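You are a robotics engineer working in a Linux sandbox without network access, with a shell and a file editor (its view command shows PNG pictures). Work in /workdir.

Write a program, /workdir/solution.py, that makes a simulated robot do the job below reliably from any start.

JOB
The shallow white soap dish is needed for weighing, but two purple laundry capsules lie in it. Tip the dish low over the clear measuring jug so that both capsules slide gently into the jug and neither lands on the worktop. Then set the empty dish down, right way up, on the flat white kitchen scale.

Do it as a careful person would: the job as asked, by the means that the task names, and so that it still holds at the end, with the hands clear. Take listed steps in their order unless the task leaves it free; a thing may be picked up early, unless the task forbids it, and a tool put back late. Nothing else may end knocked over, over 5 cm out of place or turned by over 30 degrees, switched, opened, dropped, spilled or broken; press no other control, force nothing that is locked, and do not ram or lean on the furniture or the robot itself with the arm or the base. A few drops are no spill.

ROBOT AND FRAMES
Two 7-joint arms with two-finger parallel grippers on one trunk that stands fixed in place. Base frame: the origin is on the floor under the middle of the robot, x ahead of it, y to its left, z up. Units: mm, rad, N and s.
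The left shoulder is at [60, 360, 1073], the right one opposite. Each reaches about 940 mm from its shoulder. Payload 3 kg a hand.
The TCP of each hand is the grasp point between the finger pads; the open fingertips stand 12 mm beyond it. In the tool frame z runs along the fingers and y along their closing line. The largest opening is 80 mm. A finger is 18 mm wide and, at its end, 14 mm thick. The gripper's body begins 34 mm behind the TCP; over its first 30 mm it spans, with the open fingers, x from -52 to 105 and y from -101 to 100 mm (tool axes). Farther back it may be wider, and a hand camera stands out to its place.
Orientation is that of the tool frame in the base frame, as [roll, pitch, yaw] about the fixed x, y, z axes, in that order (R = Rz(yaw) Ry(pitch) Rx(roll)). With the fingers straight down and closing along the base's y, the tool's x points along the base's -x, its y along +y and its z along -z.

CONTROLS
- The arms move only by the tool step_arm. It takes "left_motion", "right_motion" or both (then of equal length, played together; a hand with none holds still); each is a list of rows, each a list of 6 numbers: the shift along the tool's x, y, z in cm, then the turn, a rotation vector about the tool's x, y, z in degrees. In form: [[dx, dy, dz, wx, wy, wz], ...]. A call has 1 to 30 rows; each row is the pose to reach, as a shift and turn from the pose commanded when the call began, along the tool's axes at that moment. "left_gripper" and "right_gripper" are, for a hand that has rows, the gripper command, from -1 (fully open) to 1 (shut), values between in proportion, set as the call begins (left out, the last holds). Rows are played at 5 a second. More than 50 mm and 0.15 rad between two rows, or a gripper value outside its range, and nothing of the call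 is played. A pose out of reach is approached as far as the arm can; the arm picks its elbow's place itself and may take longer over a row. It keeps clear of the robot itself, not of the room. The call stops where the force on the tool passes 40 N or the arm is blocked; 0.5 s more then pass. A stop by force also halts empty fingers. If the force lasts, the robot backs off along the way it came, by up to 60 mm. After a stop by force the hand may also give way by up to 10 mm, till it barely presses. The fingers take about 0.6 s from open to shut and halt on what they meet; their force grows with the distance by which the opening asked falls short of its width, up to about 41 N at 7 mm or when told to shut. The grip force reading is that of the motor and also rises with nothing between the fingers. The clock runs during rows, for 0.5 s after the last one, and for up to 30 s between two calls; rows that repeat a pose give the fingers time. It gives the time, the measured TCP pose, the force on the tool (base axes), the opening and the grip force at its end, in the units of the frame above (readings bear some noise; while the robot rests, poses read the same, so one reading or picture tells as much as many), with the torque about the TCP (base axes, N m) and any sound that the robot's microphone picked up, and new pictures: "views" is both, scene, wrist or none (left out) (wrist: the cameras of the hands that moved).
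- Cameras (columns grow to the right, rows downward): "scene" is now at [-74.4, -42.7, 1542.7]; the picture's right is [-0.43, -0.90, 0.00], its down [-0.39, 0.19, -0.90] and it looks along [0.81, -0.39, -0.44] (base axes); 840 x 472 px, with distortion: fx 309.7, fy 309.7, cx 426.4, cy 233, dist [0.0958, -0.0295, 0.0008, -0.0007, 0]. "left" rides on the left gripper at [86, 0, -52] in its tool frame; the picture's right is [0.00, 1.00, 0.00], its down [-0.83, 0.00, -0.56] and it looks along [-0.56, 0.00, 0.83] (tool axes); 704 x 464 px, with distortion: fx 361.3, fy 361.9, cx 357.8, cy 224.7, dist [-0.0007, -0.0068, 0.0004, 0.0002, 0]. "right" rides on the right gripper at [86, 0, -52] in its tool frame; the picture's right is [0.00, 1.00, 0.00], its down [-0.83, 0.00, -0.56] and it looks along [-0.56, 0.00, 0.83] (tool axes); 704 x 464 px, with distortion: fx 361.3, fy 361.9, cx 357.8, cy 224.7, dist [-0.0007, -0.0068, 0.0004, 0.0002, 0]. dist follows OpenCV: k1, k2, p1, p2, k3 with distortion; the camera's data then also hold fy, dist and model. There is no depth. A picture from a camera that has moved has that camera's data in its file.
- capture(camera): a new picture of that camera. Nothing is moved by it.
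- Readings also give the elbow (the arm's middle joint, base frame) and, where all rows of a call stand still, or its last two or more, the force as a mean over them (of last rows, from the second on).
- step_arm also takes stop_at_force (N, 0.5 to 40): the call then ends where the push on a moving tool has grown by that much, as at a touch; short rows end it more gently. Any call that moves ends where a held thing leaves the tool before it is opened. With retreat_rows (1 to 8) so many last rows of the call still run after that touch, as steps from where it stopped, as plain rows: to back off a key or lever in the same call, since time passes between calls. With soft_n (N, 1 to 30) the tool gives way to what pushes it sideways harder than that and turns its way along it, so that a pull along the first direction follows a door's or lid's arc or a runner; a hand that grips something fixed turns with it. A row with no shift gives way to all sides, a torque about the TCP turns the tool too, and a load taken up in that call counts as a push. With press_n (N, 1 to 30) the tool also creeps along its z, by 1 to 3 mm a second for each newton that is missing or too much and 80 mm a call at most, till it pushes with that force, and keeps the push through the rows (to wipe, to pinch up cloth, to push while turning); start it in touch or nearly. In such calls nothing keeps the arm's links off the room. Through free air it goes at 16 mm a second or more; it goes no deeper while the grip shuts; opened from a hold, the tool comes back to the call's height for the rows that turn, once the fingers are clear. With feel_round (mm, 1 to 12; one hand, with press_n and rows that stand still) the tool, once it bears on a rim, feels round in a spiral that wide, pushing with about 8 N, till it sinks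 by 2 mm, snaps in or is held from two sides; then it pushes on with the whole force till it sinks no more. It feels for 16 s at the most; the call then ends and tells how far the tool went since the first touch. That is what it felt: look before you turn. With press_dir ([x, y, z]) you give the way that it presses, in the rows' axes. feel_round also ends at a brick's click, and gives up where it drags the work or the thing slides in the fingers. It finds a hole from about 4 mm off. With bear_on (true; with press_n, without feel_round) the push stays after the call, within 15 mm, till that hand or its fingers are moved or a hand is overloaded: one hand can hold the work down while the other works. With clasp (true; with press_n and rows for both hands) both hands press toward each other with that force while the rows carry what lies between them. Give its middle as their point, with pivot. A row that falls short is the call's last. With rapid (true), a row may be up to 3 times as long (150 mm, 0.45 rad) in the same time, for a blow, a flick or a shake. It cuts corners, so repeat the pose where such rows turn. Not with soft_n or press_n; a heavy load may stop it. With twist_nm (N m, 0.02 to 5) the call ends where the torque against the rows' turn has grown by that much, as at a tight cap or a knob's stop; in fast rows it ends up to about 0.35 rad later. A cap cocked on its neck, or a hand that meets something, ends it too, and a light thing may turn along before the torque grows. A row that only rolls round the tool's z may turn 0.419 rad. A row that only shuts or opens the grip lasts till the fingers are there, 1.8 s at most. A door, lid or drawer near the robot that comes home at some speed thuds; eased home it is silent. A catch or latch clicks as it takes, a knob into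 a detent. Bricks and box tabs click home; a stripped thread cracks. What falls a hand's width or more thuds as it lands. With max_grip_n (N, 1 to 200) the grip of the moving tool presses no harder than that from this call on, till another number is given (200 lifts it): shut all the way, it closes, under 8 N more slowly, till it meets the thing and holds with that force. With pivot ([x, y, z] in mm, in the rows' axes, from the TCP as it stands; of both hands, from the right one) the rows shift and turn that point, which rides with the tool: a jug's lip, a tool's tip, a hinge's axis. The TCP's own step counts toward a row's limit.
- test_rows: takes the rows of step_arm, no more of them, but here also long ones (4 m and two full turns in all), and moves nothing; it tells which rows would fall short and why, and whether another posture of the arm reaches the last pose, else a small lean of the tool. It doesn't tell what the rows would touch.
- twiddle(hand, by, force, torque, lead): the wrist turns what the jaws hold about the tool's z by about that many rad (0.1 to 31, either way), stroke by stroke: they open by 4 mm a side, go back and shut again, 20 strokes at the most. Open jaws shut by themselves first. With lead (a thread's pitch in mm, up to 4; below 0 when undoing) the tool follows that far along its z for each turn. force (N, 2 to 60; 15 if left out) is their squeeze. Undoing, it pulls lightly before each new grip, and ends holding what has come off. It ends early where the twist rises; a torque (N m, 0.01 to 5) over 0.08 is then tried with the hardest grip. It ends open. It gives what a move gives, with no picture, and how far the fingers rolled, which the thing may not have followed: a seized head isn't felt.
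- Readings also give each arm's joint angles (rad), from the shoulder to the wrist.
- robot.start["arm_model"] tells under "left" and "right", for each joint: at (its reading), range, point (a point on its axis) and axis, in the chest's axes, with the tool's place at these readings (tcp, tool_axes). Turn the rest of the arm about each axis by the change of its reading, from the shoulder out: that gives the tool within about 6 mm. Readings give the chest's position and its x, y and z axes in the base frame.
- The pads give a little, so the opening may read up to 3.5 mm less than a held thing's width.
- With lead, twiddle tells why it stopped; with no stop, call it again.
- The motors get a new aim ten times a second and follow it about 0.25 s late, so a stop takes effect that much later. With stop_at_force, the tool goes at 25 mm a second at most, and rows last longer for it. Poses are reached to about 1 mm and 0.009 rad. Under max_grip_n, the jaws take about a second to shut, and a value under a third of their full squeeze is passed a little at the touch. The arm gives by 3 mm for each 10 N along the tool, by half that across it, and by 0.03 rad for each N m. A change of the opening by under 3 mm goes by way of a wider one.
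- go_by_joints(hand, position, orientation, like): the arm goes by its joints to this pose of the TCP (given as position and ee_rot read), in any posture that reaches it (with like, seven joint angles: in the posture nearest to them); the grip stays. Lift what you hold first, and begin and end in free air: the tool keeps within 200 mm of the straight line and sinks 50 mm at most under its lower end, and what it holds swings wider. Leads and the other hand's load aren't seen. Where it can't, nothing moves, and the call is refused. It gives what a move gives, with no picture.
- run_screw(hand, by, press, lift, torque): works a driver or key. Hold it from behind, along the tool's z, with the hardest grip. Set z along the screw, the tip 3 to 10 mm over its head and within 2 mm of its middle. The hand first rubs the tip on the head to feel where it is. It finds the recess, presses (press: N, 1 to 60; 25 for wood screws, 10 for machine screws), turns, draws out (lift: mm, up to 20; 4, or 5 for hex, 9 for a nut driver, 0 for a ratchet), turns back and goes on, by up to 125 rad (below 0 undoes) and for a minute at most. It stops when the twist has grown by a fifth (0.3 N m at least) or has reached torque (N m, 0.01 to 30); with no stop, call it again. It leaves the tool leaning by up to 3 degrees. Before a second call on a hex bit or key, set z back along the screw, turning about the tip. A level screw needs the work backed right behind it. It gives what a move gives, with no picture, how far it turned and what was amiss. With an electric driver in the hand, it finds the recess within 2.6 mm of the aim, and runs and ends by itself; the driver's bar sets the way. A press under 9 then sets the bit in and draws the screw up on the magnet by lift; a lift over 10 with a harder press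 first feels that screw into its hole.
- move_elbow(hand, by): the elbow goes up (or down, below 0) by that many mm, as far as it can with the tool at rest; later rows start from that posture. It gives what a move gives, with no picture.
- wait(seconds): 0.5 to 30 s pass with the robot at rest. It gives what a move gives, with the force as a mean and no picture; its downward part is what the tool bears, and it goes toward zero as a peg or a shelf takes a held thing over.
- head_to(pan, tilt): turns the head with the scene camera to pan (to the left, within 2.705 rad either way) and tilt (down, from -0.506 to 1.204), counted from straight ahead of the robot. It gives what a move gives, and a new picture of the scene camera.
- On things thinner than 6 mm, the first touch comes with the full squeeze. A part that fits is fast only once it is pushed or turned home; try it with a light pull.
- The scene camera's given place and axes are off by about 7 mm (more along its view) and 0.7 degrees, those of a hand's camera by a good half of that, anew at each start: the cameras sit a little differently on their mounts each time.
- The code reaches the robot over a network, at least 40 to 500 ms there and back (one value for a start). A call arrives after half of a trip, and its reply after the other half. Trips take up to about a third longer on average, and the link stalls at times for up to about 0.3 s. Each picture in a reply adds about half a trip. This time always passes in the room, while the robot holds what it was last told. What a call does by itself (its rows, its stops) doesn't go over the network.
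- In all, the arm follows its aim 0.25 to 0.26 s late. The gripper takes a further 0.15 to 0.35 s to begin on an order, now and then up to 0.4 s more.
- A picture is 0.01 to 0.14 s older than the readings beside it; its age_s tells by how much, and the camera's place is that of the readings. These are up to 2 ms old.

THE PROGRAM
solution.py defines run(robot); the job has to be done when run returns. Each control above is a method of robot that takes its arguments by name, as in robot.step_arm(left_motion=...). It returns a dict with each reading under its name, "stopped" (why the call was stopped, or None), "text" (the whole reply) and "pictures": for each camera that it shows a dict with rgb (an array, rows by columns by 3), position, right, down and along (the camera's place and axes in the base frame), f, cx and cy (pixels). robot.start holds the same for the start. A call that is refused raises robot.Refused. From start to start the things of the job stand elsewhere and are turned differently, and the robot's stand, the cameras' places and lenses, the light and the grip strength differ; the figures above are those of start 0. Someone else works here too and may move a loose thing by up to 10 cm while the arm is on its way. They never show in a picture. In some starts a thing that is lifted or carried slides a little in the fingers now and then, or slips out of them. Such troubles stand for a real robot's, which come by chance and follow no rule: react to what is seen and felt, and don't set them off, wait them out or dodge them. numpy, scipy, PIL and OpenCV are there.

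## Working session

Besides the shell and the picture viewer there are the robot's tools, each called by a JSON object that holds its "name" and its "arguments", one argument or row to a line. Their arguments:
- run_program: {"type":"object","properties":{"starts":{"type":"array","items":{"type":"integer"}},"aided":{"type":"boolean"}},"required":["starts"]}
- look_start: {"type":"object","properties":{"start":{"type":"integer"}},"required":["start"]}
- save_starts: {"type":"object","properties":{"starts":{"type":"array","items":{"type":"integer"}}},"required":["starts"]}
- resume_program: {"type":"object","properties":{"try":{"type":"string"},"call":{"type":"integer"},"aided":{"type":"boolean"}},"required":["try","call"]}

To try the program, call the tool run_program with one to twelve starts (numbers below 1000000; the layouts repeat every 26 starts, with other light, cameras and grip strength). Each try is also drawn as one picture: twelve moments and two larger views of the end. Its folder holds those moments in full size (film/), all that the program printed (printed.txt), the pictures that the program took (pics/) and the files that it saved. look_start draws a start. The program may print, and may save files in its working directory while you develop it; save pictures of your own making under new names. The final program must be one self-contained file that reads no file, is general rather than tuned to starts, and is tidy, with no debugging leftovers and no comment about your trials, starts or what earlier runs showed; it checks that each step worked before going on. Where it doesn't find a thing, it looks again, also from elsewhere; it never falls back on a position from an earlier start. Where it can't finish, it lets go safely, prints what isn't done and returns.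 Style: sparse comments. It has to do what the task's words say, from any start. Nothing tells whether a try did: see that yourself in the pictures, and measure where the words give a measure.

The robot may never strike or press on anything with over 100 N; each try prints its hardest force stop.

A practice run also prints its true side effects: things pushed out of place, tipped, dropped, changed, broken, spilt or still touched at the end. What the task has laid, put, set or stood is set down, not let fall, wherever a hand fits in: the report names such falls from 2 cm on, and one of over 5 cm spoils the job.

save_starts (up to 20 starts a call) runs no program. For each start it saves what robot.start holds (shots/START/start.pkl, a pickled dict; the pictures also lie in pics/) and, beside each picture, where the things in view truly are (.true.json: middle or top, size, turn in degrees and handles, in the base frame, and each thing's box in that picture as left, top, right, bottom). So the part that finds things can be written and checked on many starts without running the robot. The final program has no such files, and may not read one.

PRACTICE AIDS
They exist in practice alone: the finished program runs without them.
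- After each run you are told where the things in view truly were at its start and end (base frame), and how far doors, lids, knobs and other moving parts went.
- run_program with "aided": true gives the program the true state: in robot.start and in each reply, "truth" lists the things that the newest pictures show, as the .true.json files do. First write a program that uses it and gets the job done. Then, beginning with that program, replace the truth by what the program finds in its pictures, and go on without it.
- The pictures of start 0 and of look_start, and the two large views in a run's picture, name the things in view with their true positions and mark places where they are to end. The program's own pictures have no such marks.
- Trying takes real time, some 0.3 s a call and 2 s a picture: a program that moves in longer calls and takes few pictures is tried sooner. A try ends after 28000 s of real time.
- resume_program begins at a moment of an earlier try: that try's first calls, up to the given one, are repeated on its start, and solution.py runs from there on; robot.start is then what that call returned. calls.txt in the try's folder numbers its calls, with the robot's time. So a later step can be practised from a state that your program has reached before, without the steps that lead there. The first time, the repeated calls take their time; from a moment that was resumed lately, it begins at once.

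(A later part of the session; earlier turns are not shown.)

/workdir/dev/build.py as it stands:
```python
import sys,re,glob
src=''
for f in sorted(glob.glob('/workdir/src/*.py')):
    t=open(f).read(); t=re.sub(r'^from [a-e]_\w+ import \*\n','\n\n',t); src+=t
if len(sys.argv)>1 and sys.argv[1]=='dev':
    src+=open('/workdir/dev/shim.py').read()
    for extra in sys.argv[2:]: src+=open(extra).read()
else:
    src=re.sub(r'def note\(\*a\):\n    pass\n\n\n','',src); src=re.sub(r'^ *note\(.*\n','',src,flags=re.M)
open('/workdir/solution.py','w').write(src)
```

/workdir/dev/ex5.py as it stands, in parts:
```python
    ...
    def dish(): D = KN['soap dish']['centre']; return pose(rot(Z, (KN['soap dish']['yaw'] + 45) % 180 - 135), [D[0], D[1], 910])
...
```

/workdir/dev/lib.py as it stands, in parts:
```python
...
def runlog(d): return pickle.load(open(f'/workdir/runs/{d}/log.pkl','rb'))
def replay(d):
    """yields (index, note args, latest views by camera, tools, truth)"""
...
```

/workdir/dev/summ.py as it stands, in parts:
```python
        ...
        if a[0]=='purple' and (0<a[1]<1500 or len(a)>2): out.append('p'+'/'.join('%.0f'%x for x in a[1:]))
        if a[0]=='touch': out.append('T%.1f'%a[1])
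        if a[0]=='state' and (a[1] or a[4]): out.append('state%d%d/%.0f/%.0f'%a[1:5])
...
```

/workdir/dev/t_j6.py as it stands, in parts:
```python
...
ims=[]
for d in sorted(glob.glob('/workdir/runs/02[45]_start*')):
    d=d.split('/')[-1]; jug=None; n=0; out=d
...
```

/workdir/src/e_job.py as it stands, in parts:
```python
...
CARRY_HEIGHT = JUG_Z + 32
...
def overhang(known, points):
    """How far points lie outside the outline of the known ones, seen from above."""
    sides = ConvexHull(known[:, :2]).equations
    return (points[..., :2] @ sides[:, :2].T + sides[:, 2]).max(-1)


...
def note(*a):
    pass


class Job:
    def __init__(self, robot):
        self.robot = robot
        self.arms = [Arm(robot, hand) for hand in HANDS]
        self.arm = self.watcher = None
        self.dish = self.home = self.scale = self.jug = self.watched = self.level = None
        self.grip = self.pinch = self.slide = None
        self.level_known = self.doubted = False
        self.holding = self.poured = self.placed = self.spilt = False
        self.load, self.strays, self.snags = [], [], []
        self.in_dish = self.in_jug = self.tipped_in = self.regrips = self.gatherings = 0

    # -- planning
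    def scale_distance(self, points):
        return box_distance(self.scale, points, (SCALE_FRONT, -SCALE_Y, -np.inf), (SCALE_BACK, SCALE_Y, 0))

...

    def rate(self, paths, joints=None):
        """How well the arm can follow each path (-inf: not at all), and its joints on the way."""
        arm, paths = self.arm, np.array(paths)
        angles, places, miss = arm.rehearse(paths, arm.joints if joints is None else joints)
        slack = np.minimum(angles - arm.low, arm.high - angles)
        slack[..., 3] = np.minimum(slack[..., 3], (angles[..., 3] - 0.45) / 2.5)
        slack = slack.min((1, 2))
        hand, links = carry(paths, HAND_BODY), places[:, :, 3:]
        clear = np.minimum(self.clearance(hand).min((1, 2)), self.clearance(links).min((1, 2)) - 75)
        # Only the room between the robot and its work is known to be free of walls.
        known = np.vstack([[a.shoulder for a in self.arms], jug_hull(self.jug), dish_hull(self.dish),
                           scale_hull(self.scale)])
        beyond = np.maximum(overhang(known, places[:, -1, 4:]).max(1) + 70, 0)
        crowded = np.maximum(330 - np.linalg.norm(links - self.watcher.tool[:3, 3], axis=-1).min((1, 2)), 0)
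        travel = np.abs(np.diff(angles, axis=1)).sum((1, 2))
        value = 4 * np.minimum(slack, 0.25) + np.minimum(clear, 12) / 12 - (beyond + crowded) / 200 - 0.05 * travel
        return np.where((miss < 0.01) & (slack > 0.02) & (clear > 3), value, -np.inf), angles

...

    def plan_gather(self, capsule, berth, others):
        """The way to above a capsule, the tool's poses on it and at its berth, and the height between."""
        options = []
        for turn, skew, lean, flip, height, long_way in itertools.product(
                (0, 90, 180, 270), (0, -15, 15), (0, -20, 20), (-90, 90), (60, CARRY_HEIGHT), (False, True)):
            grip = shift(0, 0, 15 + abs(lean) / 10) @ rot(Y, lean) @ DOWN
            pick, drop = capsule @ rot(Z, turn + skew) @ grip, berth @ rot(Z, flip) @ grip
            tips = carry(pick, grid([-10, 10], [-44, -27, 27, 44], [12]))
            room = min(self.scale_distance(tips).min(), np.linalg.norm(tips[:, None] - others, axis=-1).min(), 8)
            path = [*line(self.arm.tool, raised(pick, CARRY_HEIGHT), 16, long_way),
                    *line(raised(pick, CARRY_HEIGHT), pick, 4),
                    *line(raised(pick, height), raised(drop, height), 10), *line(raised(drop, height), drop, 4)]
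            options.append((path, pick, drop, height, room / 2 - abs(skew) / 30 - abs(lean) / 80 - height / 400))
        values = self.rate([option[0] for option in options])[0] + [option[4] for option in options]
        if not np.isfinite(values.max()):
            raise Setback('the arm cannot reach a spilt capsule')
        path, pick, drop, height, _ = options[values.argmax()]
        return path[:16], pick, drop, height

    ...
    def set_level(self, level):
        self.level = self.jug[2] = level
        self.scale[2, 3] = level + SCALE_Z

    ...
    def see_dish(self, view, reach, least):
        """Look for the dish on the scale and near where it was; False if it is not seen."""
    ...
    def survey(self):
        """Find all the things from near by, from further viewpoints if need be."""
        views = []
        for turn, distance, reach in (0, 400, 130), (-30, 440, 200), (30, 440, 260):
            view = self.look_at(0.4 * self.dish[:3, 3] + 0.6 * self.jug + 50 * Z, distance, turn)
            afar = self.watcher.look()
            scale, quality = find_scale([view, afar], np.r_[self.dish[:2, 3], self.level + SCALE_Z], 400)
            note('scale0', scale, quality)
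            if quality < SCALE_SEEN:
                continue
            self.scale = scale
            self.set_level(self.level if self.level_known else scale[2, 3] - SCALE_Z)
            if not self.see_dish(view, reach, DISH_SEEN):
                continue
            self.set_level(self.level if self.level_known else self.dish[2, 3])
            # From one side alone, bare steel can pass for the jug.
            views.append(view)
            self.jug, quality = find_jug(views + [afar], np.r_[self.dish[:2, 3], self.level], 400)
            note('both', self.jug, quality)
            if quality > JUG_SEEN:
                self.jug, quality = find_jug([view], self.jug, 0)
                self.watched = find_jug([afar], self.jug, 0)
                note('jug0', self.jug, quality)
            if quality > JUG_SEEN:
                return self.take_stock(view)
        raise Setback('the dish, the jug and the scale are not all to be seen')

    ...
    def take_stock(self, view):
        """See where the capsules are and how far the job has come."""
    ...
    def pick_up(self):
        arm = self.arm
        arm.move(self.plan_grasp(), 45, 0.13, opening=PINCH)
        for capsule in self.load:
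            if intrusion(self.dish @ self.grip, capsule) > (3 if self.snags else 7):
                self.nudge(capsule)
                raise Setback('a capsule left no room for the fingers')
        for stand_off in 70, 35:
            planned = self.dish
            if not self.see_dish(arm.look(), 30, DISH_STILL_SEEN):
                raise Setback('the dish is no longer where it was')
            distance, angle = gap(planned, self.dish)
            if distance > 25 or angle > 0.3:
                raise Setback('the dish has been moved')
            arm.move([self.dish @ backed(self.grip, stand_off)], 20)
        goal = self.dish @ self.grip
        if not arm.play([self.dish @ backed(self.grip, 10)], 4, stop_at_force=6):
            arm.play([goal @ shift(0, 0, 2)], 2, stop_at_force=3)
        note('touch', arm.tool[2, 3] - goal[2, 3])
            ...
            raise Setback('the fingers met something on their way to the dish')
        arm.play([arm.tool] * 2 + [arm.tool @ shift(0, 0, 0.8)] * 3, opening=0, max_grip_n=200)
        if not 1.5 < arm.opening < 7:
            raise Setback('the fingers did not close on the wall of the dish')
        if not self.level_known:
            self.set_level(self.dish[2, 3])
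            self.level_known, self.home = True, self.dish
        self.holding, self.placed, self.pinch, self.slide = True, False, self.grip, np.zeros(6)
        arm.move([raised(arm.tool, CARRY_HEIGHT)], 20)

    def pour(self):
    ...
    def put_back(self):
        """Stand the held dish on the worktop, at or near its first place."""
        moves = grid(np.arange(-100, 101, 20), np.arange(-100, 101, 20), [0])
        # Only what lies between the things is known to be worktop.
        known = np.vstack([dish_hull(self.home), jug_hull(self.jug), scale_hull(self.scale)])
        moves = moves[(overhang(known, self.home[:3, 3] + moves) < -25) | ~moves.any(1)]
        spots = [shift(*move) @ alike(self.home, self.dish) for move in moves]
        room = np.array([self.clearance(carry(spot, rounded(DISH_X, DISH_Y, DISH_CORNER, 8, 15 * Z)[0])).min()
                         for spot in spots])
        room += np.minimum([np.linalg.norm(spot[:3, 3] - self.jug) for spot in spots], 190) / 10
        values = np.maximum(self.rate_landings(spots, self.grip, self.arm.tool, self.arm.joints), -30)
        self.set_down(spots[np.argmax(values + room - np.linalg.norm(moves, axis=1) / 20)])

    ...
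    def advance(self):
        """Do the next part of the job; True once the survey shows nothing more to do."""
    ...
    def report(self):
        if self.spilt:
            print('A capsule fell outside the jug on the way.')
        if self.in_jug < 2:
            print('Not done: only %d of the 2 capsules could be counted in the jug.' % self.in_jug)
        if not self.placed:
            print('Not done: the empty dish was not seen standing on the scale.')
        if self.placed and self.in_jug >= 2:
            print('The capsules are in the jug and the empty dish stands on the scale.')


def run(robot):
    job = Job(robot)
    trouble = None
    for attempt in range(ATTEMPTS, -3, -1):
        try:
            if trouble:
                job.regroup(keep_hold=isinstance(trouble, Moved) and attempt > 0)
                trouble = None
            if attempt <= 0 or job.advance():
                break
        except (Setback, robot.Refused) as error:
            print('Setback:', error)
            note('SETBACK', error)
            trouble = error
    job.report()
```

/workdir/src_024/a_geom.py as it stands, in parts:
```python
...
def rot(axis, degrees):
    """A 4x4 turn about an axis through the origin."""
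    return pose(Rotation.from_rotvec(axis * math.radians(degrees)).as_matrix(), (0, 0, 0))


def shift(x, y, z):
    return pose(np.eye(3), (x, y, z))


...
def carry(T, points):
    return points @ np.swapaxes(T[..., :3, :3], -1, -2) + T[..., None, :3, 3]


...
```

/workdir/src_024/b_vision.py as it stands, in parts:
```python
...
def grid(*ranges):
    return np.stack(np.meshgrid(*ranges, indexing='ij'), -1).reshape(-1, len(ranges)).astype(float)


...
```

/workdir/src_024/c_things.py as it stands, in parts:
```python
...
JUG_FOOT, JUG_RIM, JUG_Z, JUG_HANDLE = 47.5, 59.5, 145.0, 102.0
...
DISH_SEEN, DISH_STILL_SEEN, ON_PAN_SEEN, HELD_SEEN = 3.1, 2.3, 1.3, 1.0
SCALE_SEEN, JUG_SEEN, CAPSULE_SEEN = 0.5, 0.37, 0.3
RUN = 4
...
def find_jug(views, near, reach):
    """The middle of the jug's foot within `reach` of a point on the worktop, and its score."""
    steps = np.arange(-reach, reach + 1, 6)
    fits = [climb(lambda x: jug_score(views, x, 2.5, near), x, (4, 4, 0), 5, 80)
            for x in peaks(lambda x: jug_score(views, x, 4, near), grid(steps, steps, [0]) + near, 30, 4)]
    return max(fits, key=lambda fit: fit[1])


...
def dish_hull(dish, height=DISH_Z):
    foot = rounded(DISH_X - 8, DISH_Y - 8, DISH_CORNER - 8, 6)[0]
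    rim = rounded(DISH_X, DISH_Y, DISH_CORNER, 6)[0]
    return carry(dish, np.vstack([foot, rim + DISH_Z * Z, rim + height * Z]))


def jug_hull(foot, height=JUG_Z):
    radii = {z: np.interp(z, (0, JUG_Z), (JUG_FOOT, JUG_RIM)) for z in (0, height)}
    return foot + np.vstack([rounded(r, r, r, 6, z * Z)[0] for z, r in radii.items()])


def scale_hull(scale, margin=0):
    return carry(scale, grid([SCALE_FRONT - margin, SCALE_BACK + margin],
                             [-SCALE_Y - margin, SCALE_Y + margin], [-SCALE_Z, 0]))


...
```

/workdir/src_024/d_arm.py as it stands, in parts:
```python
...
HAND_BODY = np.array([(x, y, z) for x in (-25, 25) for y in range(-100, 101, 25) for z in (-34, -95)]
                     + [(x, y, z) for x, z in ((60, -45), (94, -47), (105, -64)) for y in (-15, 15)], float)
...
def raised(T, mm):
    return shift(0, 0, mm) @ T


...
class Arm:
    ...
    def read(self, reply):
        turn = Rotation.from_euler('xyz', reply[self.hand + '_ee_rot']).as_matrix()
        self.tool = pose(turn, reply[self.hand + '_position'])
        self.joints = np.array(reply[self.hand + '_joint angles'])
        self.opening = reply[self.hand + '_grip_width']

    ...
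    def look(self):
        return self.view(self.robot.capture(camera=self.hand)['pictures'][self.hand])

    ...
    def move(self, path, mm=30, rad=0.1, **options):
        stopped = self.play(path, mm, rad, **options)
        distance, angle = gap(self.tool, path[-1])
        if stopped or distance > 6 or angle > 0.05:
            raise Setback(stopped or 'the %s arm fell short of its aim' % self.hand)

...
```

View /workdir/pics/a.png

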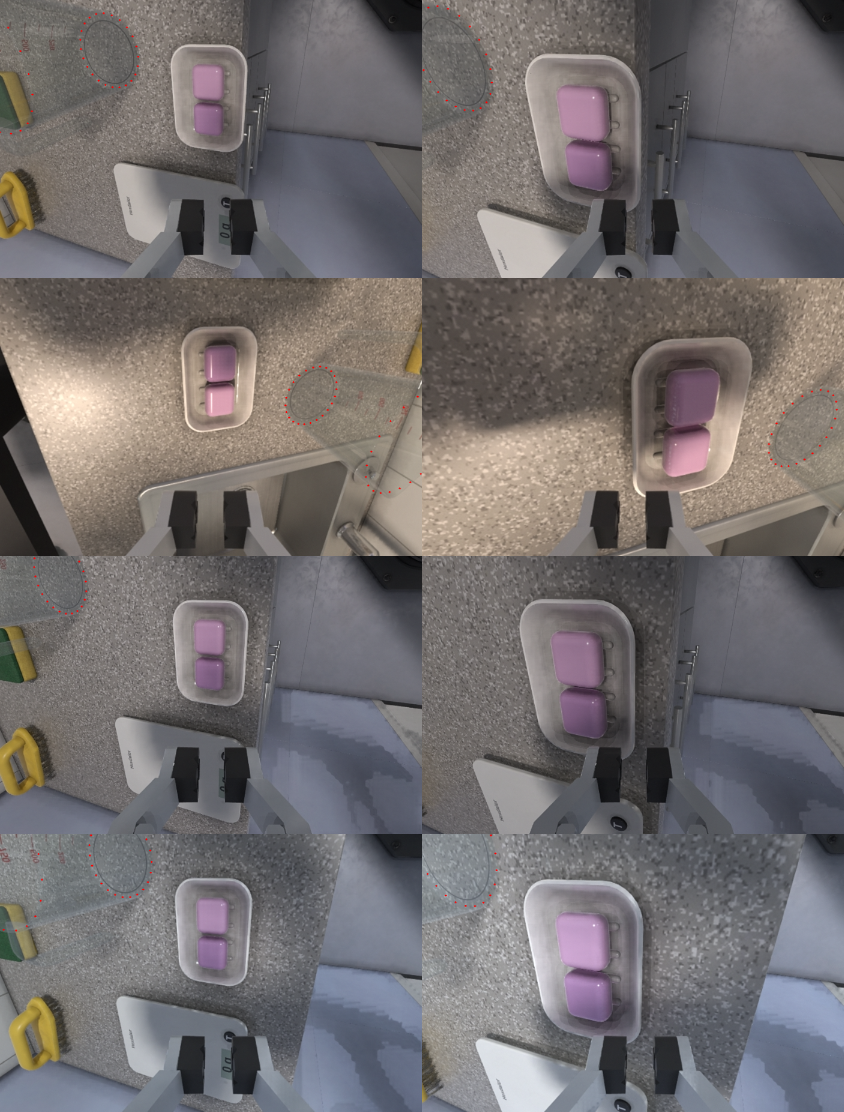

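```bash
cd /workdir; python3 - <<'E'
p='src/e_job.py'; s=open(p).read()
def rep(a,b):
    global s
    assert s.count(a)==1,(s.count(a),a); s=s.replace(a,b)
rep("""    def rate(self, paths, joints=None):
""","""    def inset(self, points):
        \"\"\"How far points lie inside the outline of the three things; only that is known to be worktop.\"\"\"
        return -overhang(np.vstack([dish_hull(self.home), jug_hull(self.jug), scale_hull(self.scale)]), points)

    def rate(self, paths, joints=None):
""")
rep("""    def plan_gather(self, capsule, berth, others):
""","""    def plan_lift(self, view):
        \"\"\"The way up, slanting away from the worktop's edge as far as the jug and the scale leave room.\"\"\"
        tool, rim = self.arm.tool, dish_hull(self.dish)
        glimpse, quality = find_jug([view], self.jug, 120)
        moves = grid(np.arange(-80, 81, 10), np.arange(-80, 81, 10), [0])
        ways = moves[:, None, None] * np.linspace(0, 1, 4)[:, None, None]
        room = self.scale_distance(rim * (1, 1, 0) + ways).min((1, 2))
        for jug in self.jug, glimpse if quality > JUG_GLIMPSED else self.jug:
            points = np.vstack([rim, carry(tool, HAND_BODY)]) + ways - jug
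            room = np.minimum(room, np.hypot(points[..., 0], points[..., 1]).min((1, 2)) - JUG_HANDLE)
        upright = ~moves.any(1)
        paths = [[shift(*move) @ raised(tool, height) for height in (70, CARRY_HEIGHT)] for move in moves]
        free = (room >= np.clip(room[upright], -8, 8)) & np.isfinite(self.rate(paths)[0])
        values = self.inset(self.dish[:3, 3] + moves) - np.linalg.norm(moves, axis=1) / 10
        note('lift', moves[np.where(free | upright, values, -np.inf).argmax()], room[upright], quality)
        return paths[np.where(free | upright, values, -np.inf).argmax()]

    def plan_gather(self, capsule, berth, others):
""")
rep("""            planned = self.dish
            if not self.see_dish(arm.look(), 30, DISH_STILL_SEEN):
""","""            planned, view = self.dish, arm.look()
            if not self.see_dish(view, 30, DISH_STILL_SEEN):
""")
rep("""        arm.move([raised(arm.tool, CARRY_HEIGHT)], 20)
""","""        arm.move(self.plan_lift(view), 20)
""")
rep("""        # Only what lies between the things is known to be worktop.
        known = np.vstack([dish_hull(self.home), jug_hull(self.jug), scale_hull(self.scale)])
        moves = moves[(overhang(known, self.home[:3, 3] + moves) < -25) | ~moves.any(1)]
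""","""        moves = moves[(self.inset(self.home[:3, 3] + moves) > 25) | ~moves.any(1)]
""")
rep("""self.regrips = self.gatherings = 0
""","""self.regrips = self.gatherings = self.misses = 0
""")
rep("""            if quality > JUG_SEEN:
                return self.take_stock(view)
        raise""","""            if quality > JUG_SEEN:
                self.misses = 0
                return self.take_stock(view)
        self.misses += 1
        raise""")
rep("""            if attempt <= 0 or job.advance():
""","""            if attempt <= 0 or job.misses >= 2 or job.advance():
""")
rep("""'Not done: only %d of the 2 capsules could be counted in the jug.'""","""'Not done: %d of the 2 capsules could be counted in the jug.'""")
open(p,'w').write(s)
p='src/c_things.py'; s=open(p).read()
rep("SCALE_SEEN, JUG_SEEN, CAPSULE_SEEN = 0.5, 0.37, 0.3","SCALE_SEEN, JUG_SEEN, JUG_GLIMPSED, CAPSULE_SEEN = 0.5, 0.37, 0.13, 0.3")
open(p,'w').write(s)
p='dev/summ.py'; s=open(p).read()
rep("        if a[0]=='touch'","        if a[0]=='lift': out.append('L(%.0f,%.0f|%.0f)'%(a[1][0],a[1][1],a[2][0]))\n        if a[0]=='touch'")
open(p,'w').write(s)
E
python3 dev/build.py dev
cd dev; cat > t_pl.py <<'E'
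from lib import *
import e_job
N=[]
e_job.note=lambda *a: N.append(a)
for d in sorted(glob.glob('/workdir/runs/02[45]_start*'))+['026_start232','026_start233']:
    d=d.split('/')[-1]; L=runlog(d)
    class R: start=L[0][2]
    job=Job(R); it=replay(d)
    for i,a,V,last,tr in it:
        if a[0]=='scale0': job.scale=a[1].copy()
        if a[0]=='jug0': job.jug=a[1].copy()
        if a[0]=='dish': job.dish=job.home=a[1].copy()
        if a[0]=='touch': break
    h=V['last']; job.arm,job.watcher=job.arms if h=='left' else job.arms[::-1]
    job.arm.read(last); job.watcher.read(last); job.set_level(job.dish[2,3])
    t=time.time(); job.plan_lift(V[h]); m=N[-1][1]; inward=rot(Z,-45 if h=='right' else 0)[:3,0]
    print(d,int(d[-3:])%26,'move',m,'inward %.0f'%(m@inward),'room',N[-1][2],'%.2fs'%(time.time()-t))
E
python3 t_pl.py
```

```text
024_start208 0 move [ 70. -20.   0.] inward 64 room [51.19] 0.09s
024_start209 1 move [0. 0. 0.] inward 0 room [4.29] 0.10s
024_start210 2 move [10. 30.  0.] inward 10 room [14.04] 0.09s
024_start211 3 move [ 80. -30.   0.] inward 78 room [56.53] 0.10s
024_start212 4 move [ 80. -40.   0.] inward 85 room [55.8] 0.09s
024_start213 5 move [0. 0. 0.] inward 0 room [14.89] 0.09s
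024_start214 6 move [ 50. -10.   0.] inward 42 room [45.53] 0.09s
024_start215 7 move [ 60. -20.   0.] inward 57 room [51.55] 0.09s
024_start216 8 move [ 80. -30.   0.] inward 78 room [54.55] 0.09s
024_start217 9 move [40.  0.  0.] inward 28 room [34.88] 0.09s
024_start218 10 move [ 80. -20.   0.] inward 71 room [56.92] 0.10s
024_start219 11 move [0. 0. 0.] inward 0 room [11.73] 0.10s
025_start220 12 move [40. 10.  0.] inward 21 room [15.32] 0.09s
025_start221 13 move [ 70. -10.   0.] inward 57 room [55.28] 0.10s
025_start222 14 move [ 60. -10.   0.] inward 49 room [52.51] 0.10s
025_start223 15 move [10.  0.  0.] inward 7 room [15.26] 0.12s
025_start224 16 move [50.  0.  0.] inward 35 room [39.89] 0.11s
025_start225 17 move [ 70. -10.   0.] inward 57 room [53.49] 0.10s
025_start226 18 move [ 70. -10.   0.] inward 57 room [51.19] 0.11s
025_start227 19 move [40. 20.  0.] inward 14 room [-5.12] 0.10s
025_start228 20 move [50.  0.  0.] inward 35 room [23.42] 0.10s
025_start229 21 move [ 80. -20.   0.] inward 71 room [53.75] 0.11s
025_start230 22 move [ 60. -10.   0.] inward 49 room [51.94] 0.09s
025_start231 23 move [ 60. -10.   0.] inward 49 room [50.77] 0.09s
026_start232 24 move [30.  0.  0.] inward 21 room [34.23] 0.09s
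026_start233 25 move [30. 20.  0.] inward 7 room [-2.6] 0.09s
```

{"name": "run_program", "arguments": {
  "starts": [243,244,245,246,247,248,249,250,251,252,238,235],
  "aided": false
}}

```text
start 243: the program ran to its end; ended at 84 s after 38 calls; force stops 0; side effects: none; picture: runs/027_start243/film.png
truly, at the start (base frame, mm): soap dish middle [585.0, -133.0, 922.0], turned 45.0 degrees; measuring jug middle [695.0, -297.0, 982.0], turned -85.0 degrees; laundry capsule middle [570.0, -149.0, 929.0], turned 45.0 degrees; laundry capsule middle [601.0, -118.0, 929.0], turned 45.0 degrees; kitchen scale pan top [782.0, -47.0, 928.0], turned -135.0 degrees; tap spout middle [568.0, -705.0, 1182.0], turned to 0.0 degrees (shut 0.0, open 60.0)
truly, at the end (base frame, mm): soap dish middle [777.0, -50.0, 940.0], turned 119.0 degrees; measuring jug middle [695.0, -295.0, 982.0], turned -84.0 degrees; laundry capsule middle [715.0, -288.0, 923.0], turned 159.0 degrees; laundry capsule middle [679.0, -269.0, 923.0], turned 157.0 degrees; kitchen scale pan top [782.0, -47.0, 928.0], turned -135.0 degrees; kitchen scale tare button middle [670.0, -12.0, 929.0], slid to -0.0 (shut 0.0, open 2.0); kitchen scale middle [769.0, -34.0, 919.0], turned -135.0 degrees
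truly, parts that move: tap spout turns from 0 (shut) to 60 (open) degrees: 0 at the start, 0 to 0 on the way, 0 at the end; kitchen scale tare button slides from 0 (shut) to 2 (open) mm: -0 at the start, -0 to -0 on the way, -0 at the end; top laundry counter drawer slides from 0 (shut) to 475 (open) mm: 0 at the start, 0 to 0 on the way, 0 at the end; second laundry counter drawer slides from 0 (shut) to 475 (open) mm: 0 at the start, 0 to 0 on the way, 0 at the end; tap lever turns from 0 (shut) to 40 (open) degrees: -0 at the start, -0 to -0 on the way, -0 at the end
The capsules are in the jug and the empty dish stands on the scale.

start 244: the program ran to its end; ended at 78 s after 39 calls; force stops 0; side effects: none; picture: runs/027_start244/film.png
truly, at the start (base frame, mm): soap dish middle [662.0, -187.0, 922.0], turned 45.0 degrees; measuring jug middle [821.0, -364.0, 982.0], turned 67.0 degrees; laundry capsule middle [646.0, -202.0, 929.0], turned 45.0 degrees; laundry capsule middle [677.0, -171.0, 929.0], turned 45.0 degrees; kitchen scale pan top [858.0, -101.0, 928.0], turned -135.0 degrees
truly, at the end (base frame, mm): soap dish middle [856.0, -102.0, 940.0], turned 135.0 degrees; measuring jug middle [820.0, -358.0, 982.0], turned 67.0 degrees; laundry capsule middle [830.0, -363.0, 923.0], turned -100.0 degrees; laundry capsule middle [797.0, -374.0, 934.0], turned 81.0 degrees; kitchen scale pan top [858.0, -101.0, 928.0], turned -135.0 degrees; kitchen scale tare button middle [746.0, -66.0, 929.0], slid to -0.0 (shut 0.0, open 2.0); kitchen scale middle [846.0, -88.0, 919.0], turned -135.0 degrees; sponge middle [952.0, -434.0, 926.0]
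truly, parts that move: kitchen scale tare button slides from 0 (shut) to 2 (open) mm: -0 at the start, -0 to -0 on the way, -0 at the end; top laundry counter drawer slides from 0 (shut) to 475 (open) mm: 0 at the start, 0 to 0 on the way, 0 at the end; second laundry counter drawer slides from 0 (shut) to 475 (open) mm: 0 at the start, 0 to 0 on the way, 0 at the end; tap spout turns from 0 (shut) to 60 (open) degrees: 0 at the start, 0 to 0 on the way, 0 at the end
The capsules are in the jug and the empty dish stands on the scale.

start 245: the program ran to its end; ended at 72 s after 38 calls; force stops 0; side effects: none; picture: runs/027_start245/film.png
truly, at the start (base frame, mm): soap dish middle [566.0, -283.0, 922.0], turned 45.0 degrees; measuring jug middle [696.0, -379.0, 982.0], turned 45.0 degrees; laundry capsule middle [550.0, -298.0, 929.0], turned 45.0 degrees; laundry capsule middle [581.0, -267.0, 929.0], turned 45.0 degrees; kitchen scale pan top [762.0, -197.0, 928.0], turned -135.0 degrees
truly, at the end (base frame, mm): soap dish middle [763.0, -196.0, 940.0], turned 45.0 degrees; measuring jug middle [696.0, -379.0, 982.0], turned 45.0 degrees; laundry capsule middle [708.0, -395.0, 932.0], turned 159.0 degrees; laundry capsule middle [666.0, -387.0, 923.0], turned 171.0 degrees; kitchen scale pan top [762.0, -197.0, 928.0], turned -135.0 degrees; kitchen scale tare button middle [650.0, -162.0, 929.0], slid to -0.0 (shut 0.0, open 2.0); kitchen scale middle [750.0, -184.0, 919.0], turned -135.0 degrees
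truly, parts that move: kitchen scale tare button slides from 0 (shut) to 2 (open) mm: -0 at the start, -0 to -0 on the way, -0 at the end; tap spout turns from 0 (shut) to 60 (open) degrees: 0 at the start, 0 to 0 on the way, 0 at the end; top laundry counter drawer slides from 0 (shut) to 475 (open) mm: 0 at the start, 0 to 0 on the way, 0 at the end; second laundry counter drawer slides from 0 (shut) to 475 (open) mm: 0 at the start, 0 to 0 on the way, 0 at the end; tap lever turns from 0 (shut) to 40 (open) degrees: -0 at the start, -0 to -0 on the way, -0 at the end
The capsules are in the jug and the empty dish stands on the scale.

start 246: the program ran to its end; ended at 87 s after 39 calls; force stops 0; side effects: none; picture: runs/027_start246/film.png
truly, at the start (base frame, mm): soap dish middle [591.0, -209.0, 922.0], turned 45.0 degrees; measuring jug middle [663.0, -377.0, 982.0], turned -13.0 degrees; laundry capsule middle [576.0, -225.0, 929.0], turned 45.0 degrees; laundry capsule middle [607.0, -194.0, 929.0], turned 45.0 degrees; kitchen scale pan top [788.0, -123.0, 928.0], turned -135.0 degrees
truly, at the end (base frame, mm): soap dish middle [783.0, -129.0, 940.0], turned 134.0 degrees; measuring jug middle [663.0, -375.0, 982.0], turned -13.0 degrees; laundry capsule middle [667.0, -381.0, 923.0], turned 169.0 degrees; laundry capsule middle [630.0, -383.0, 934.0], turned -104.0 degrees; kitchen scale pan top [788.0, -123.0, 928.0], turned -135.0 degrees; kitchen scale tare button middle [675.0, -88.0, 929.0], slid to -0.0 (shut 0.0, open 2.0); kitchen scale middle [775.0, -110.0, 919.0], turned -135.0 degrees
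truly, parts that move: kitchen scale tare button slides from 0 (shut) to 2 (open) mm: -0 at the start, -0 to -0 on the way, -0 at the end; top laundry counter drawer slides from 0 (shut) to 475 (open) mm: 0 at the start, 0 to 0 on the way, 0 at the end; second laundry counter drawer slides from 0 (shut) to 475 (open) mm: 0 at the start, 0 to 0 on the way, 0 at the end; tap spout turns from 0 (shut) to 60 (open) degrees: 0 at the start, 0 to 0 on the way, 0 at the end; tap lever turns from 0 (shut) to 40 (open) degrees: -0 at the start, -0 to -0 on the way, -0 at the end
The capsules are in the jug and the empty dish stands on the scale.

start 247: the program ran to its end; ended at 72 s after 39 calls; force stops 0; side effects: none; picture: runs/027_start247/film.png
truly, at the start (base frame, mm): soap dish middle [573.0, -276.0, 922.0], turned 45.0 degrees; measuring jug middle [734.0, -429.0, 982.0], turned 105.0 degrees; laundry capsule middle [557.0, -291.0, 929.0], turned 45.0 degrees; laundry capsule middle [588.0, -260.0, 929.0], turned 45.0 degrees; kitchen scale pan top [769.0, -190.0, 928.0], turned -135.0 degrees
truly, at the end (base frame, mm): soap dish middle [770.0, -193.0, 940.0], turned 134.0 degrees; measuring jug middle [734.0, -429.0, 982.0], turned 105.0 degrees; laundry capsule middle [754.0, -443.0, 923.0], turned 174.0 degrees; laundry capsule middle [714.0, -441.0, 923.0], turned 174.0 degrees; kitchen scale pan top [769.0, -190.0, 928.0], turned -135.0 degrees; kitchen scale tare button middle [657.0, -155.0, 929.0], slid to -0.0 (shut 0.0, open 2.0); kitchen scale middle [757.0, -177.0, 919.0], turned -135.0 degrees; tap spout middle [568.0, -776.0, 1182.0], turned to 0.0 degrees (shut 0.0, open 60.0); sponge middle [863.0, -523.0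, 926.0]
truly, parts that move: kitchen scale tare button slides from 0 (shut) to 2 (open) mm: -0 at the start, -0 to -0 on the way, -0 at the end; tap spout turns from 0 (shut) to 60 (open) degrees: 0 at the start, 0 to 0 on the way, 0 at the end; top laundry counter drawer slides from 0 (shut) to 475 (open) mm: 0 at the start, 0 to 0 on the way, 0 at the end; second laundry counter drawer slides from 0 (shut) to 475 (open) mm: 0 at the start, 0 to 0 on the way, 0 at the end; tap lever turns from 0 (shut) to 40 (open) degrees: -0 at the start, -0 to -0 on the way, -0 at the end
The capsules are in the jug and the empty dish stands on the scale.

start 248: the program ran to its end; ended at 70 s after 38 calls; force stops 0; side effects: none; picture: runs/027_start248/film.png
truly, at the start (base frame, mm): soap dish middle [576.0, -194.0, 922.0], turned 45.0 degrees; measuring jug middle [727.0, -306.0, 982.0], turned 142.0 degrees; laundry capsule middle [560.0, -209.0, 929.0], turned 45.0 degrees; laundry capsule middle [591.0, -178.0, 929.0], turned 45.0 degrees; kitchen scale pan top [772.0, -107.0, 928.0], turned -135.0 degrees
truly, at the end (base frame, mm): soap dish middle [777.0, -108.0, 940.0], turned 90.0 degrees; measuring jug middle [727.0, -303.0, 982.0], turned 143.0 degrees; laundry capsule middle [747.0, -329.0, 923.0], turned 112.0 degrees; laundry capsule middle [717.0, -300.0, 932.0], turned -141.0 degrees; kitchen scale pan top [772.0, -107.0, 928.0], turned -135.0 degrees; kitchen scale tare button middle [660.0, -73.0, 929.0], slid to -0.0 (shut 0.0, open 2.0); kitchen scale middle [759.0, -95.0, 919.0], turned -135.0 degrees; sponge middle [865.0, -441.0, 926.0]
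truly, parts that move: kitchen scale tare button slides from 0 (shut) to 2 (open) mm: -0 at the start, -0 to -0 on the way, -0 at the end; top laundry counter drawer slides from 0 (shut) to 475 (open) mm: 0 at the start, 0 to 0 on the way, 0 at the end; second laundry counter drawer slides from 0 (shut) to 475 (open) mm: 0 at the start, 0 to 0 on the way, 0 at the end; tap spout turns from 0 (shut) to 60 (open) degrees: 0 at the start, 0 to 0 on the way, 0 at the end
The capsules are in the jug and the empty dish stands on the scale.

start 249: the program ran to its end; ended at 71 s after 38 calls; force stops 0; side effects: none; picture: runs/027_start249/film.png
truly, at the start (base frame, mm): soap dish middle [586.0, -204.0, 922.0], turned 45.0 degrees; measuring jug middle [698.0, -325.0, 982.0], turned 36.0 degrees; laundry capsule middle [571.0, -220.0, 929.0], turned 45.0 degrees; laundry capsule middle [602.0, -189.0, 929.0], turned 45.0 degrees; kitchen scale pan top [783.0, -118.0, 928.0], turned -135.0 degrees; tap spout middle [568.0, -776.0, 1182.0], turned to 0.0 degrees (shut 0.0, open 60.0)
truly, at the end (base frame, mm): soap dish middle [782.0, -118.0, 940.0], turned 104.0 degrees; measuring jug middle [699.0, -324.0, 982.0], turned 36.0 degrees; laundry capsule middle [701.0, -359.0, 934.0], turned -156.0 degrees; laundry capsule middle [668.0, -335.0, 923.0], turned 160.0 degrees; kitchen scale pan top [783.0, -118.0, 928.0], turned -135.0 degrees; kitchen scale tare button middle [670.0, -83.0, 929.0], slid to -0.0 (shut 0.0, open 2.0); kitchen scale middle [770.0, -105.0, 919.0], turned -135.0 degrees
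truly, parts that move: tap spout turns from 0 (shut) to 60 (open) degrees: 0 at the start, 0 to 0 on the way, 0 at the end; kitchen scale tare button slides from 0 (shut) to 2 (open) mm: -0 at the start, -0 to -0 on the way, -0 at the end; top laundry counter drawer slides from 0 (shut) to 475 (open) mm: 0 at the start, 0 to 0 on the way, 0 at the end; second laundry counter drawer slides from 0 (shut) to 475 (open) mm: 0 at the start, 0 to 0 on the way, 0 at the end
The capsules are in the jug and the empty dish stands on the scale.

start 250: the program ran to its end; ended at 75 s after 39 calls; force stops 0; side effects: none; picture: runs/027_start250/film.png
truly, at the start (base frame, mm): soap dish middle [679.0, -169.0, 922.0], turned 45.0 degrees; measuring jug middle [779.0, -315.0, 982.0], turned 132.0 degrees; laundry capsule middle [664.0, -185.0, 929.0], turned 45.0 degrees; laundry capsule middle [695.0, -154.0, 929.0], turned 45.0 degrees; kitchen scale pan top [876.0, -83.0, 928.0], turned -135.0 degrees
truly, at the end (base frame, mm): soap dish middle [881.0, -82.0, 940.0], turned 134.0 degrees; measuring jug middle [780.0, -314.0, 982.0], turned 132.0 degrees; laundry capsule middle [812.0, -325.0, 923.0], turned -178.0 degrees; laundry capsule middle [770.0, -325.0, 923.0], turned -178.0 degrees; kitchen scale pan top [876.0, -83.0, 928.0], turned -135.0 degrees; kitchen scale tare button middle [764.0, -48.0, 929.0], slid to -0.0 (shut 0.0, open 2.0); kitchen scale middle [863.0, -70.0, 919.0], turned -135.0 degrees
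truly, parts that move: kitchen scale tare button slides from 0 (shut) to 2 (open) mm: -0 at the start, -0 to -0 on the way, -0 at the end; top laundry counter drawer slides from 0 (shut) to 475 (open) mm: 0 at the start, 0 to 0 on the way, 0 at the end; second laundry counter drawer slides from 0 (shut) to 475 (open) mm: 0 at the start, 0 to 0 on the way, 0 at the end; tap spout turns from 0 (shut) to 60 (open) degrees: 0 at the start, 0 to 0 on the way, 0 at the end
The capsules are in the jug and the empty dish stands on the scale.

start 251: the program ran to its end; ended at 76 s after 39 calls; force stops 0; side effects: none; picture: runs/027_start251/film.png
truly, at the start (base frame, mm): soap dish middle [559.0, -177.0, 922.0], turned 45.0 degrees; measuring jug middle [743.0, -324.0, 982.0], turned 140.0 degrees; laundry capsule middle [544.0, -193.0, 929.0], turned 45.0 degrees; laundry capsule middle [575.0, -162.0, 929.0], turned 45.0 degrees; kitchen scale pan top [756.0, -91.0, 928.0], turned -135.0 degrees
truly, at the end (base frame, mm): soap dish middle [756.0, -94.0, 940.0], turned 134.0 degrees; measuring jug middle [745.0, -321.0, 982.0], turned 140.0 degrees; laundry capsule middle [777.0, -334.0, 923.0], turned 152.0 degrees; laundry capsule middle [739.0, -320.0, 923.0], turned 152.0 degrees; kitchen scale pan top [756.0, -91.0, 928.0], turned -135.0 degrees; kitchen scale tare button middle [643.0, -57.0, 929.0], slid to -0.0 (shut 0.0, open 2.0); kitchen scale middle [743.0, -78.0, 919.0], turned -135.0 degrees; sponge middle [849.0, -425.0, 926.0]
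truly, parts that move: kitchen scale tare button slides from 0 (shut) to 2 (open) mm: -0 at the start, -0 to -0 on the way, -0 at the end; top laundry counter drawer slides from 0 (shut) to 475 (open) mm: 0 at the start, 0 to 0 on the way, 0 at the end; second laundry counter drawer slides from 0 (shut) to 475 (open) mm: 0 at the start, 0 to 0 on the way, 0 at the end; tap spout turns from 0 (shut) to 60 (open) degrees: 0 at the start, 0 to 0 on the way, 0 at the end
The capsules are in the jug and the empty dish stands on the scale.

start 252: the program ran to its end; ended at 74 s after 39 calls; force stops 0; side effects: none; picture: runs/027_start252/film.png
truly, at the start (base frame, mm): soap dish middle [658.0, -135.0, 922.0], turned 45.0 degrees; measuring jug middle [835.0, -295.0, 982.0], turned -37.0 degrees; laundry capsule middle [643.0, -151.0, 929.0], turned 45.0 degrees; laundry capsule middle [674.0, -120.0, 929.0], turned 45.0 degrees; kitchen scale pan top [855.0, -49.0, 928.0], turned -135.0 degrees
truly, at the end (base frame, mm): soap dish middle [853.0, -51.0, 940.0], turned 134.0 degrees; measuring jug middle [835.0, -294.0, 982.0], turned -37.0 degrees; laundry capsule middle [846.0, -291.0, 923.0], turned 168.0 degrees; laundry capsule middle [807.0, -280.0, 923.0], turned 170.0 degrees; kitchen scale pan top [855.0, -49.0, 928.0], turned -135.0 degrees; kitchen scale tare button middle [742.0, -14.0, 929.0], slid to -0.0 (shut 0.0, open 2.0); kitchen scale middle [842.0, -36.0, 919.0], turned -135.0 degrees; sponge middle [948.0, -383.0, 926.0]
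truly, parts that move: kitchen scale tare button slides from 0 (shut) to 2 (open) mm: -0 at the start, -0 to -0 on the way, -0 at the end; top laundry counter drawer slides from 0 (shut) to 475 (open) mm: 0 at the start, 0 to 0 on the way, 0 at the end; second laundry counter drawer slides from 0 (shut) to 475 (open) mm: 0 at the start, 0 to 0 on the way, 0 at the end; tap spout turns from 0 (shut) to 60 (open) degrees: 0 at the start, 0 to 0 on the way, 0 at the end; tap lever turns from 0 (shut) to 40 (open) degrees: -0 at the start, -0 to -0 on the way, -0 at the end
The capsules are in the jug and the empty dish stands on the scale.

start 238: the program ran to its end; ended at 112 s after 54 calls; force stops 0; side effects: none; picture: runs/027_start238/film.png
truly, at the start (base frame, mm): soap dish middle [675.0, -174.0, 922.0], turned 45.0 degrees; measuring jug middle [747.0, -404.0, 982.0], turned -73.0 degrees; laundry capsule middle [659.0, -190.0, 929.0], turned 45.0 degrees; laundry capsule middle [690.0, -159.0, 929.0], turned 45.0 degrees; kitchen scale pan top [871.0, -88.0, 928.0], turned -135.0 degrees; tap spout middle [603.0, -741.0, 1182.0], turned to 0.0 degrees (shut 0.0, open 60.0)
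truly, at the end (base frame, mm): soap dish middle [876.0, -91.0, 940.0], turned 135.0 degrees; measuring jug middle [747.0, -404.0, 982.0], turned -74.0 degrees; laundry capsule middle [764.0, -382.0, 932.0], turned 79.0 degrees; laundry capsule middle [726.0, -397.0, 932.0], turned 129.0 degrees; kitchen scale pan top [871.0, -88.0, 928.0], turned -135.0 degrees; kitchen scale tare button middle [759.0, -53.0, 929.0], slid to -0.0 (shut 0.0, open 2.0); kitchen scale middle [858.0, -75.0, 919.0], turned -135.0 degrees
truly, parts that move: tap spout turns from 0 (shut) to 60 (open) degrees: 0 at the start, 0 to 0 on the way, 0 at the end; kitchen scale tare button slides from 0 (shut) to 2 (open) mm: -0 at the start, -0 to -0 on the way, -0 at the end; top laundry counter drawer slides from 0 (shut) to 475 (open) mm: 0 at the start, 0 to 0 on the way, 0 at the end; second laundry counter drawer slides from 0 (shut) to 475 (open) mm: 0 at the start, 0 to 0 on the way, 0 at the end; tap lever turns from 0 (shut) to 40 (open) degrees: -0 at the start, -0 to -0 on the way, -0 at the end
Setback: stopped in row 7 (right hand): the held thing left the tool; the commanded pose is now the measured one
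The capsules are in the jug and the empty dish stands on the scale.

start 235: the program ran to its end; ended at 70 s after 38 calls; force stops 0; side effects: none; picture: runs/027_start235/film.png
truly, at the start (base frame, mm): soap dish middle [623.0, -170.0, 922.0], turned 45.0 degrees; measuring jug middle [708.0, -305.0, 982.0], turned 27.0 degrees; laundry capsule middle [607.0, -186.0, 929.0], turned 45.0 degrees; laundry capsule middle [639.0, -155.0, 929.0], turned 45.0 degrees; kitchen scale pan top [820.0, -84.0, 928.0], turned -135.0 degrees
truly, at the end (base frame, mm): soap dish middle [822.0, -87.0, 940.0], turned 120.0 degrees; measuring jug middle [709.0, -304.0, 982.0], turned 27.0 degrees; laundry capsule middle [718.0, -311.0, 932.0], turned 157.0 degrees; laundry capsule middle [679.0, -324.0, 934.0], turned -6.0 degrees; kitchen scale pan top [820.0, -84.0, 928.0], turned -135.0 degrees; kitchen scale tare button middle [707.0, -49.0, 929.0], slid to -0.0 (shut 0.0, open 2.0); kitchen scale middle [807.0, -71.0, 919.0], turned -135.0 degrees
truly, parts that move: kitchen scale tare button slides from 0 (shut) to 2 (open) mm: -0 at the start, -0 to -0 on the way, -0 at the end; top laundry counter drawer slides from 0 (shut) to 475 (open) mm: 0 at the start, 0 to 0 on the way, 0 at the end; second laundry counter drawer slides from 0 (shut) to 475 (open) mm: 0 at the start, 0 to 0 on the way, 0 at the end; tap spout turns from 0 (shut) to 60 (open) degrees: 0 at the start, 0 to 0 on the way, 0 at the end
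The capsules are in the jug and the empty dish stands on the scale.
```

```bash
cd /workdir/dev; python3 summ.py ../runs/027_* | sed 's/(right hand): the held thing left the tool; the comm[a-z]*//g; s/ w[01]\.[0-9]*\/[0-9]//g'
```

```text
027_start235 s0.86 d4.1 j0.69 d4.1 d3.3 T-1.6 L(0,0|5) b16 b17 b17 b16 p0/0 b16 s0.88 b15 s0.57 s0.97 o2.1 j0.69 state11/1261/0
027_start238 s0.94 d4.5 j0.62 d4.3 d3.5 T1.2 L(80,-40|56) [t32 stopped in row 7 ] s0.95 d4.6 j0.59 d4.3 d3.6 T1.1 L(70,-20|45) b14 b14 b13 b13 p0/0 b14 s0.98 b14 s0.67 s1.02 o2.0 j0.68 state11/1641/0
027_start243 s1.08 d4.1 j0.60 d4.0 d3.4 T1.2 L(40,0|35) b15 b13 b13 b11 p0/0 b13 s0.83 b13 s0.60 s1.08 o1.9 j0.62 state11/2356/0
027_start244 s1.00 d4.6 j0.69 d4.3 d3.5 T2.2 L(80,-20|51) b15 b14 b14 b13 p0/0 b14 s0.99 b14 s0.63 s1.07 o2.6 j0.67 state11/2206/0
027_start245 s1.13 d4.8 j0.66 d4.5 d3.5 T1.3 L(0,0|13) b15 b16 b15 b15 p0/0 b14(-4°) s1.05 b14(-4°) s0.79 s1.19 o3.0 j0.65 state11/1738/0
027_start246 s1.13 d4.7 j0.69 d4.4 d3.5 T-0.8 L(30,10|15) b15 b16 b14 b13 p0/0 b15 s0.85 b15 s0.54 s1.22 o2.7 j0.65 state11/2355/0
027_start247 s1.17 d4.6 j0.60 d4.6 d3.7 T0.8 L(70,-20|51) b16 b15 b14 b14 p0/0 b14 s1.01 b15 s0.71 s1.24 o2.9 j0.64 state11/2397/0
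027_start248 s1.06 d4.8 j0.63 d4.4 d3.6 T1.0 L(60,0|56) b14 b15 b14 b13 p0/0 b14 s0.90 b14 s0.56 s1.05 o2.7 j0.65 state11/1647/0
027_start249 s1.12 d5.0 j0.65 d4.6 d3.6 T1.3 L(30,20|13) b16 b16 b15 b13 p0/0 b14 s0.92 b14 s0.69 s1.23 o2.9 j0.63 state11/2041/0
027_start250 s0.92 d4.7 j0.57 d4.5 d3.6 T1.0 L(50,0|40) b16 b15 b16 b16 p0/0 b16 s0.97 b17 s0.58 s0.95 o2.7 j0.59 state11/2156/0
027_start251 s1.17 d4.9 j0.72 d4.5 d3.5 T0.1 L(70,-10|52) b17 b16 b14 b14 p0/0 b15 s0.98 b15 s0.60 s1.18 o3.1 j0.72 state11/2336/0
027_start252 s1.09 d4.8 j0.60 d4.4 d3.6 T2.1 L(60,-10|51) b16 b15 b13 b13 p0/0 b14 s1.00 b15 s0.65 s1.17 o2.5 j0.56 state11/1829/0
```

```bash
cd /workdir; python3 - <<'E'
p='src/e_job.py'; s=open(p).read()
i=s.index("    def plan_lift(self, view):"); j=s.index("    def plan_gather(self")
s=s[:i]+'''    def plan_lift(self, view):
        """The way up, slanting away from the worktop's edge as far as the jug and the scale leave room."""
        tool, rim = self.arm.tool, dish_hull(self.dish)
        moves = grid(np.arange(-80, 81, 10), np.arange(-80, 81, 10), [0])
        ways = moves[:, None, None] * np.linspace(0, 1, 4)[:, None, None]
        room = self.scale_distance(rim * (1, 1, 0) + ways).min((1, 2))
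        # The jug may have been moved since the survey.
        glimpse, quality = find_jug([view], self.jug, 120)
        for jug in [self.jug, glimpse] if quality > JUG_GLIMPSED else [self.jug]:
            points = np.vstack([rim, carry(tool, HAND_BODY)]) + ways - jug
            room = np.minimum(room, np.hypot(points[..., 0], points[..., 1]).min((1, 2)) - JUG_HANDLE)
        paths = [[shift(*move) @ raised(tool, height) for height in (70, CARRY_HEIGHT)] for move in moves]
        straight = ~moves.any(1)
        free = straight | (room >= np.clip(room[straight], -8, 8)) & np.isfinite(self.rate(paths)[0])
        values = self.inset(self.dish[:3, 3] + moves) - np.linalg.norm(moves, axis=1) / 10
        note('lift', moves[np.where(free, values, -np.inf).argmax()], room[straight], quality)
        return paths[np.where(free, values, -np.inf).argmax()]

'''+s[j:]
open(p,'w').write(s)
E
cp -r src src_028; python3 dev/build.py; awk 'length>120{print FILENAME": "FNR": "length}' solution.py; grep -n "note\|open(\|pickle\|truth" solution.py; wc -l solution.py; grep -n "#" solution.py; python3 - <<'E'
import re,ast
s=open('/workdir/solution.py').read()
t=ast.parse(s)
# locals assigned but never read
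for f in ast.walk(t):
    if isinstance(f,ast.FunctionDef):
        st={n.id for n in ast.walk(f) if isinstance(n,ast.Name) and isinstance(n.ctx,ast.Store)}|{a.arg for a in f.args.args}
        ld={n.id for n in ast.walk(f) if isinstance(n,ast.Name) and isinstance(n.ctx,ast.Load)}
        if st-ld-{'_','self'}: print(f.name,st-ld-{'_','self'})
st={n.attr for n in ast.walk(t) if isinstance(n,ast.Attribute) and isinstance(n.ctx,ast.Store)}
ld={n.attr for n in ast.walk(t) if isinstance(n,ast.Attribute) and isinstance(n.ctx,ast.Load)}
print('attrs never read',st-ld)
top={n.name for n in ast.walk(t) if isinstance(n,(ast.FunctionDef,ast.ClassDef))}|{x.id for n in t.body if isinstance(n,ast.Assign) for x in ast.walk(n.targets[0]) if isinstance(x,ast.Name)}
used={n.id for n in ast.walk(t) if isinstance(n,ast.Name) and isinstance(n.ctx,ast.Load)}|ld
print('unused',top-used)
E
sed -n '/^def run/,$p' solution.py
```

```text
1108 solution.py
47:# ---------------------------------------------------------------- pictures
49:# Outline of the black finger pad as the hand camera sees it: tool x, y beyond the opening, z.
109:                # Closing wipes out the jug's red graduation marks.
197:# ---------------------------------------------------------------- finding the things
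199:# Dish frame: origin under its middle, x across it, y along it.
201:# Scale frame: origin on the middle of its pan, x away from the display.
206:# The least scores at which a thing counts as seen.
407:# ---------------------------------------------------------------- moving
548:# ---------------------------------------------------------------- the job
550:# Frames under the middle of each wall's rim, x pointing into the dish; the long walls come first.
625:    # -- planning
650:        # Only the room between the robot and its work is known to be free of walls.
730:        # The jug may have been moved since the survey.
760:    # -- looking
802:        # The scale's own edges and display would pass for a rim.
831:            # From one side alone, bare steel can pass for the jug.
857:            # In the jug, one capsule can hide the other.
891:        # A jug that is merely hard to see is worth one new survey, no more.
901:        # Close over the scale, the dish and the hand may hide it.
909:    # -- the steps
attrs never read set()
unused {'__init__'}
def run(robot):
    job = Job(robot)
    trouble = None
    for attempt in range(ATTEMPTS, -3, -1):
        try:
            if trouble:
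                job.regroup(keep_hold=isinstance(trouble, Moved) and attempt > 0)
                trouble = None
            if attempt <= 0 or job.misses >= 2 or job.advance():
                break
        except (Setback, robot.Refused) as error:
            print('Setback:', error)
            trouble = error
    job.report()
```

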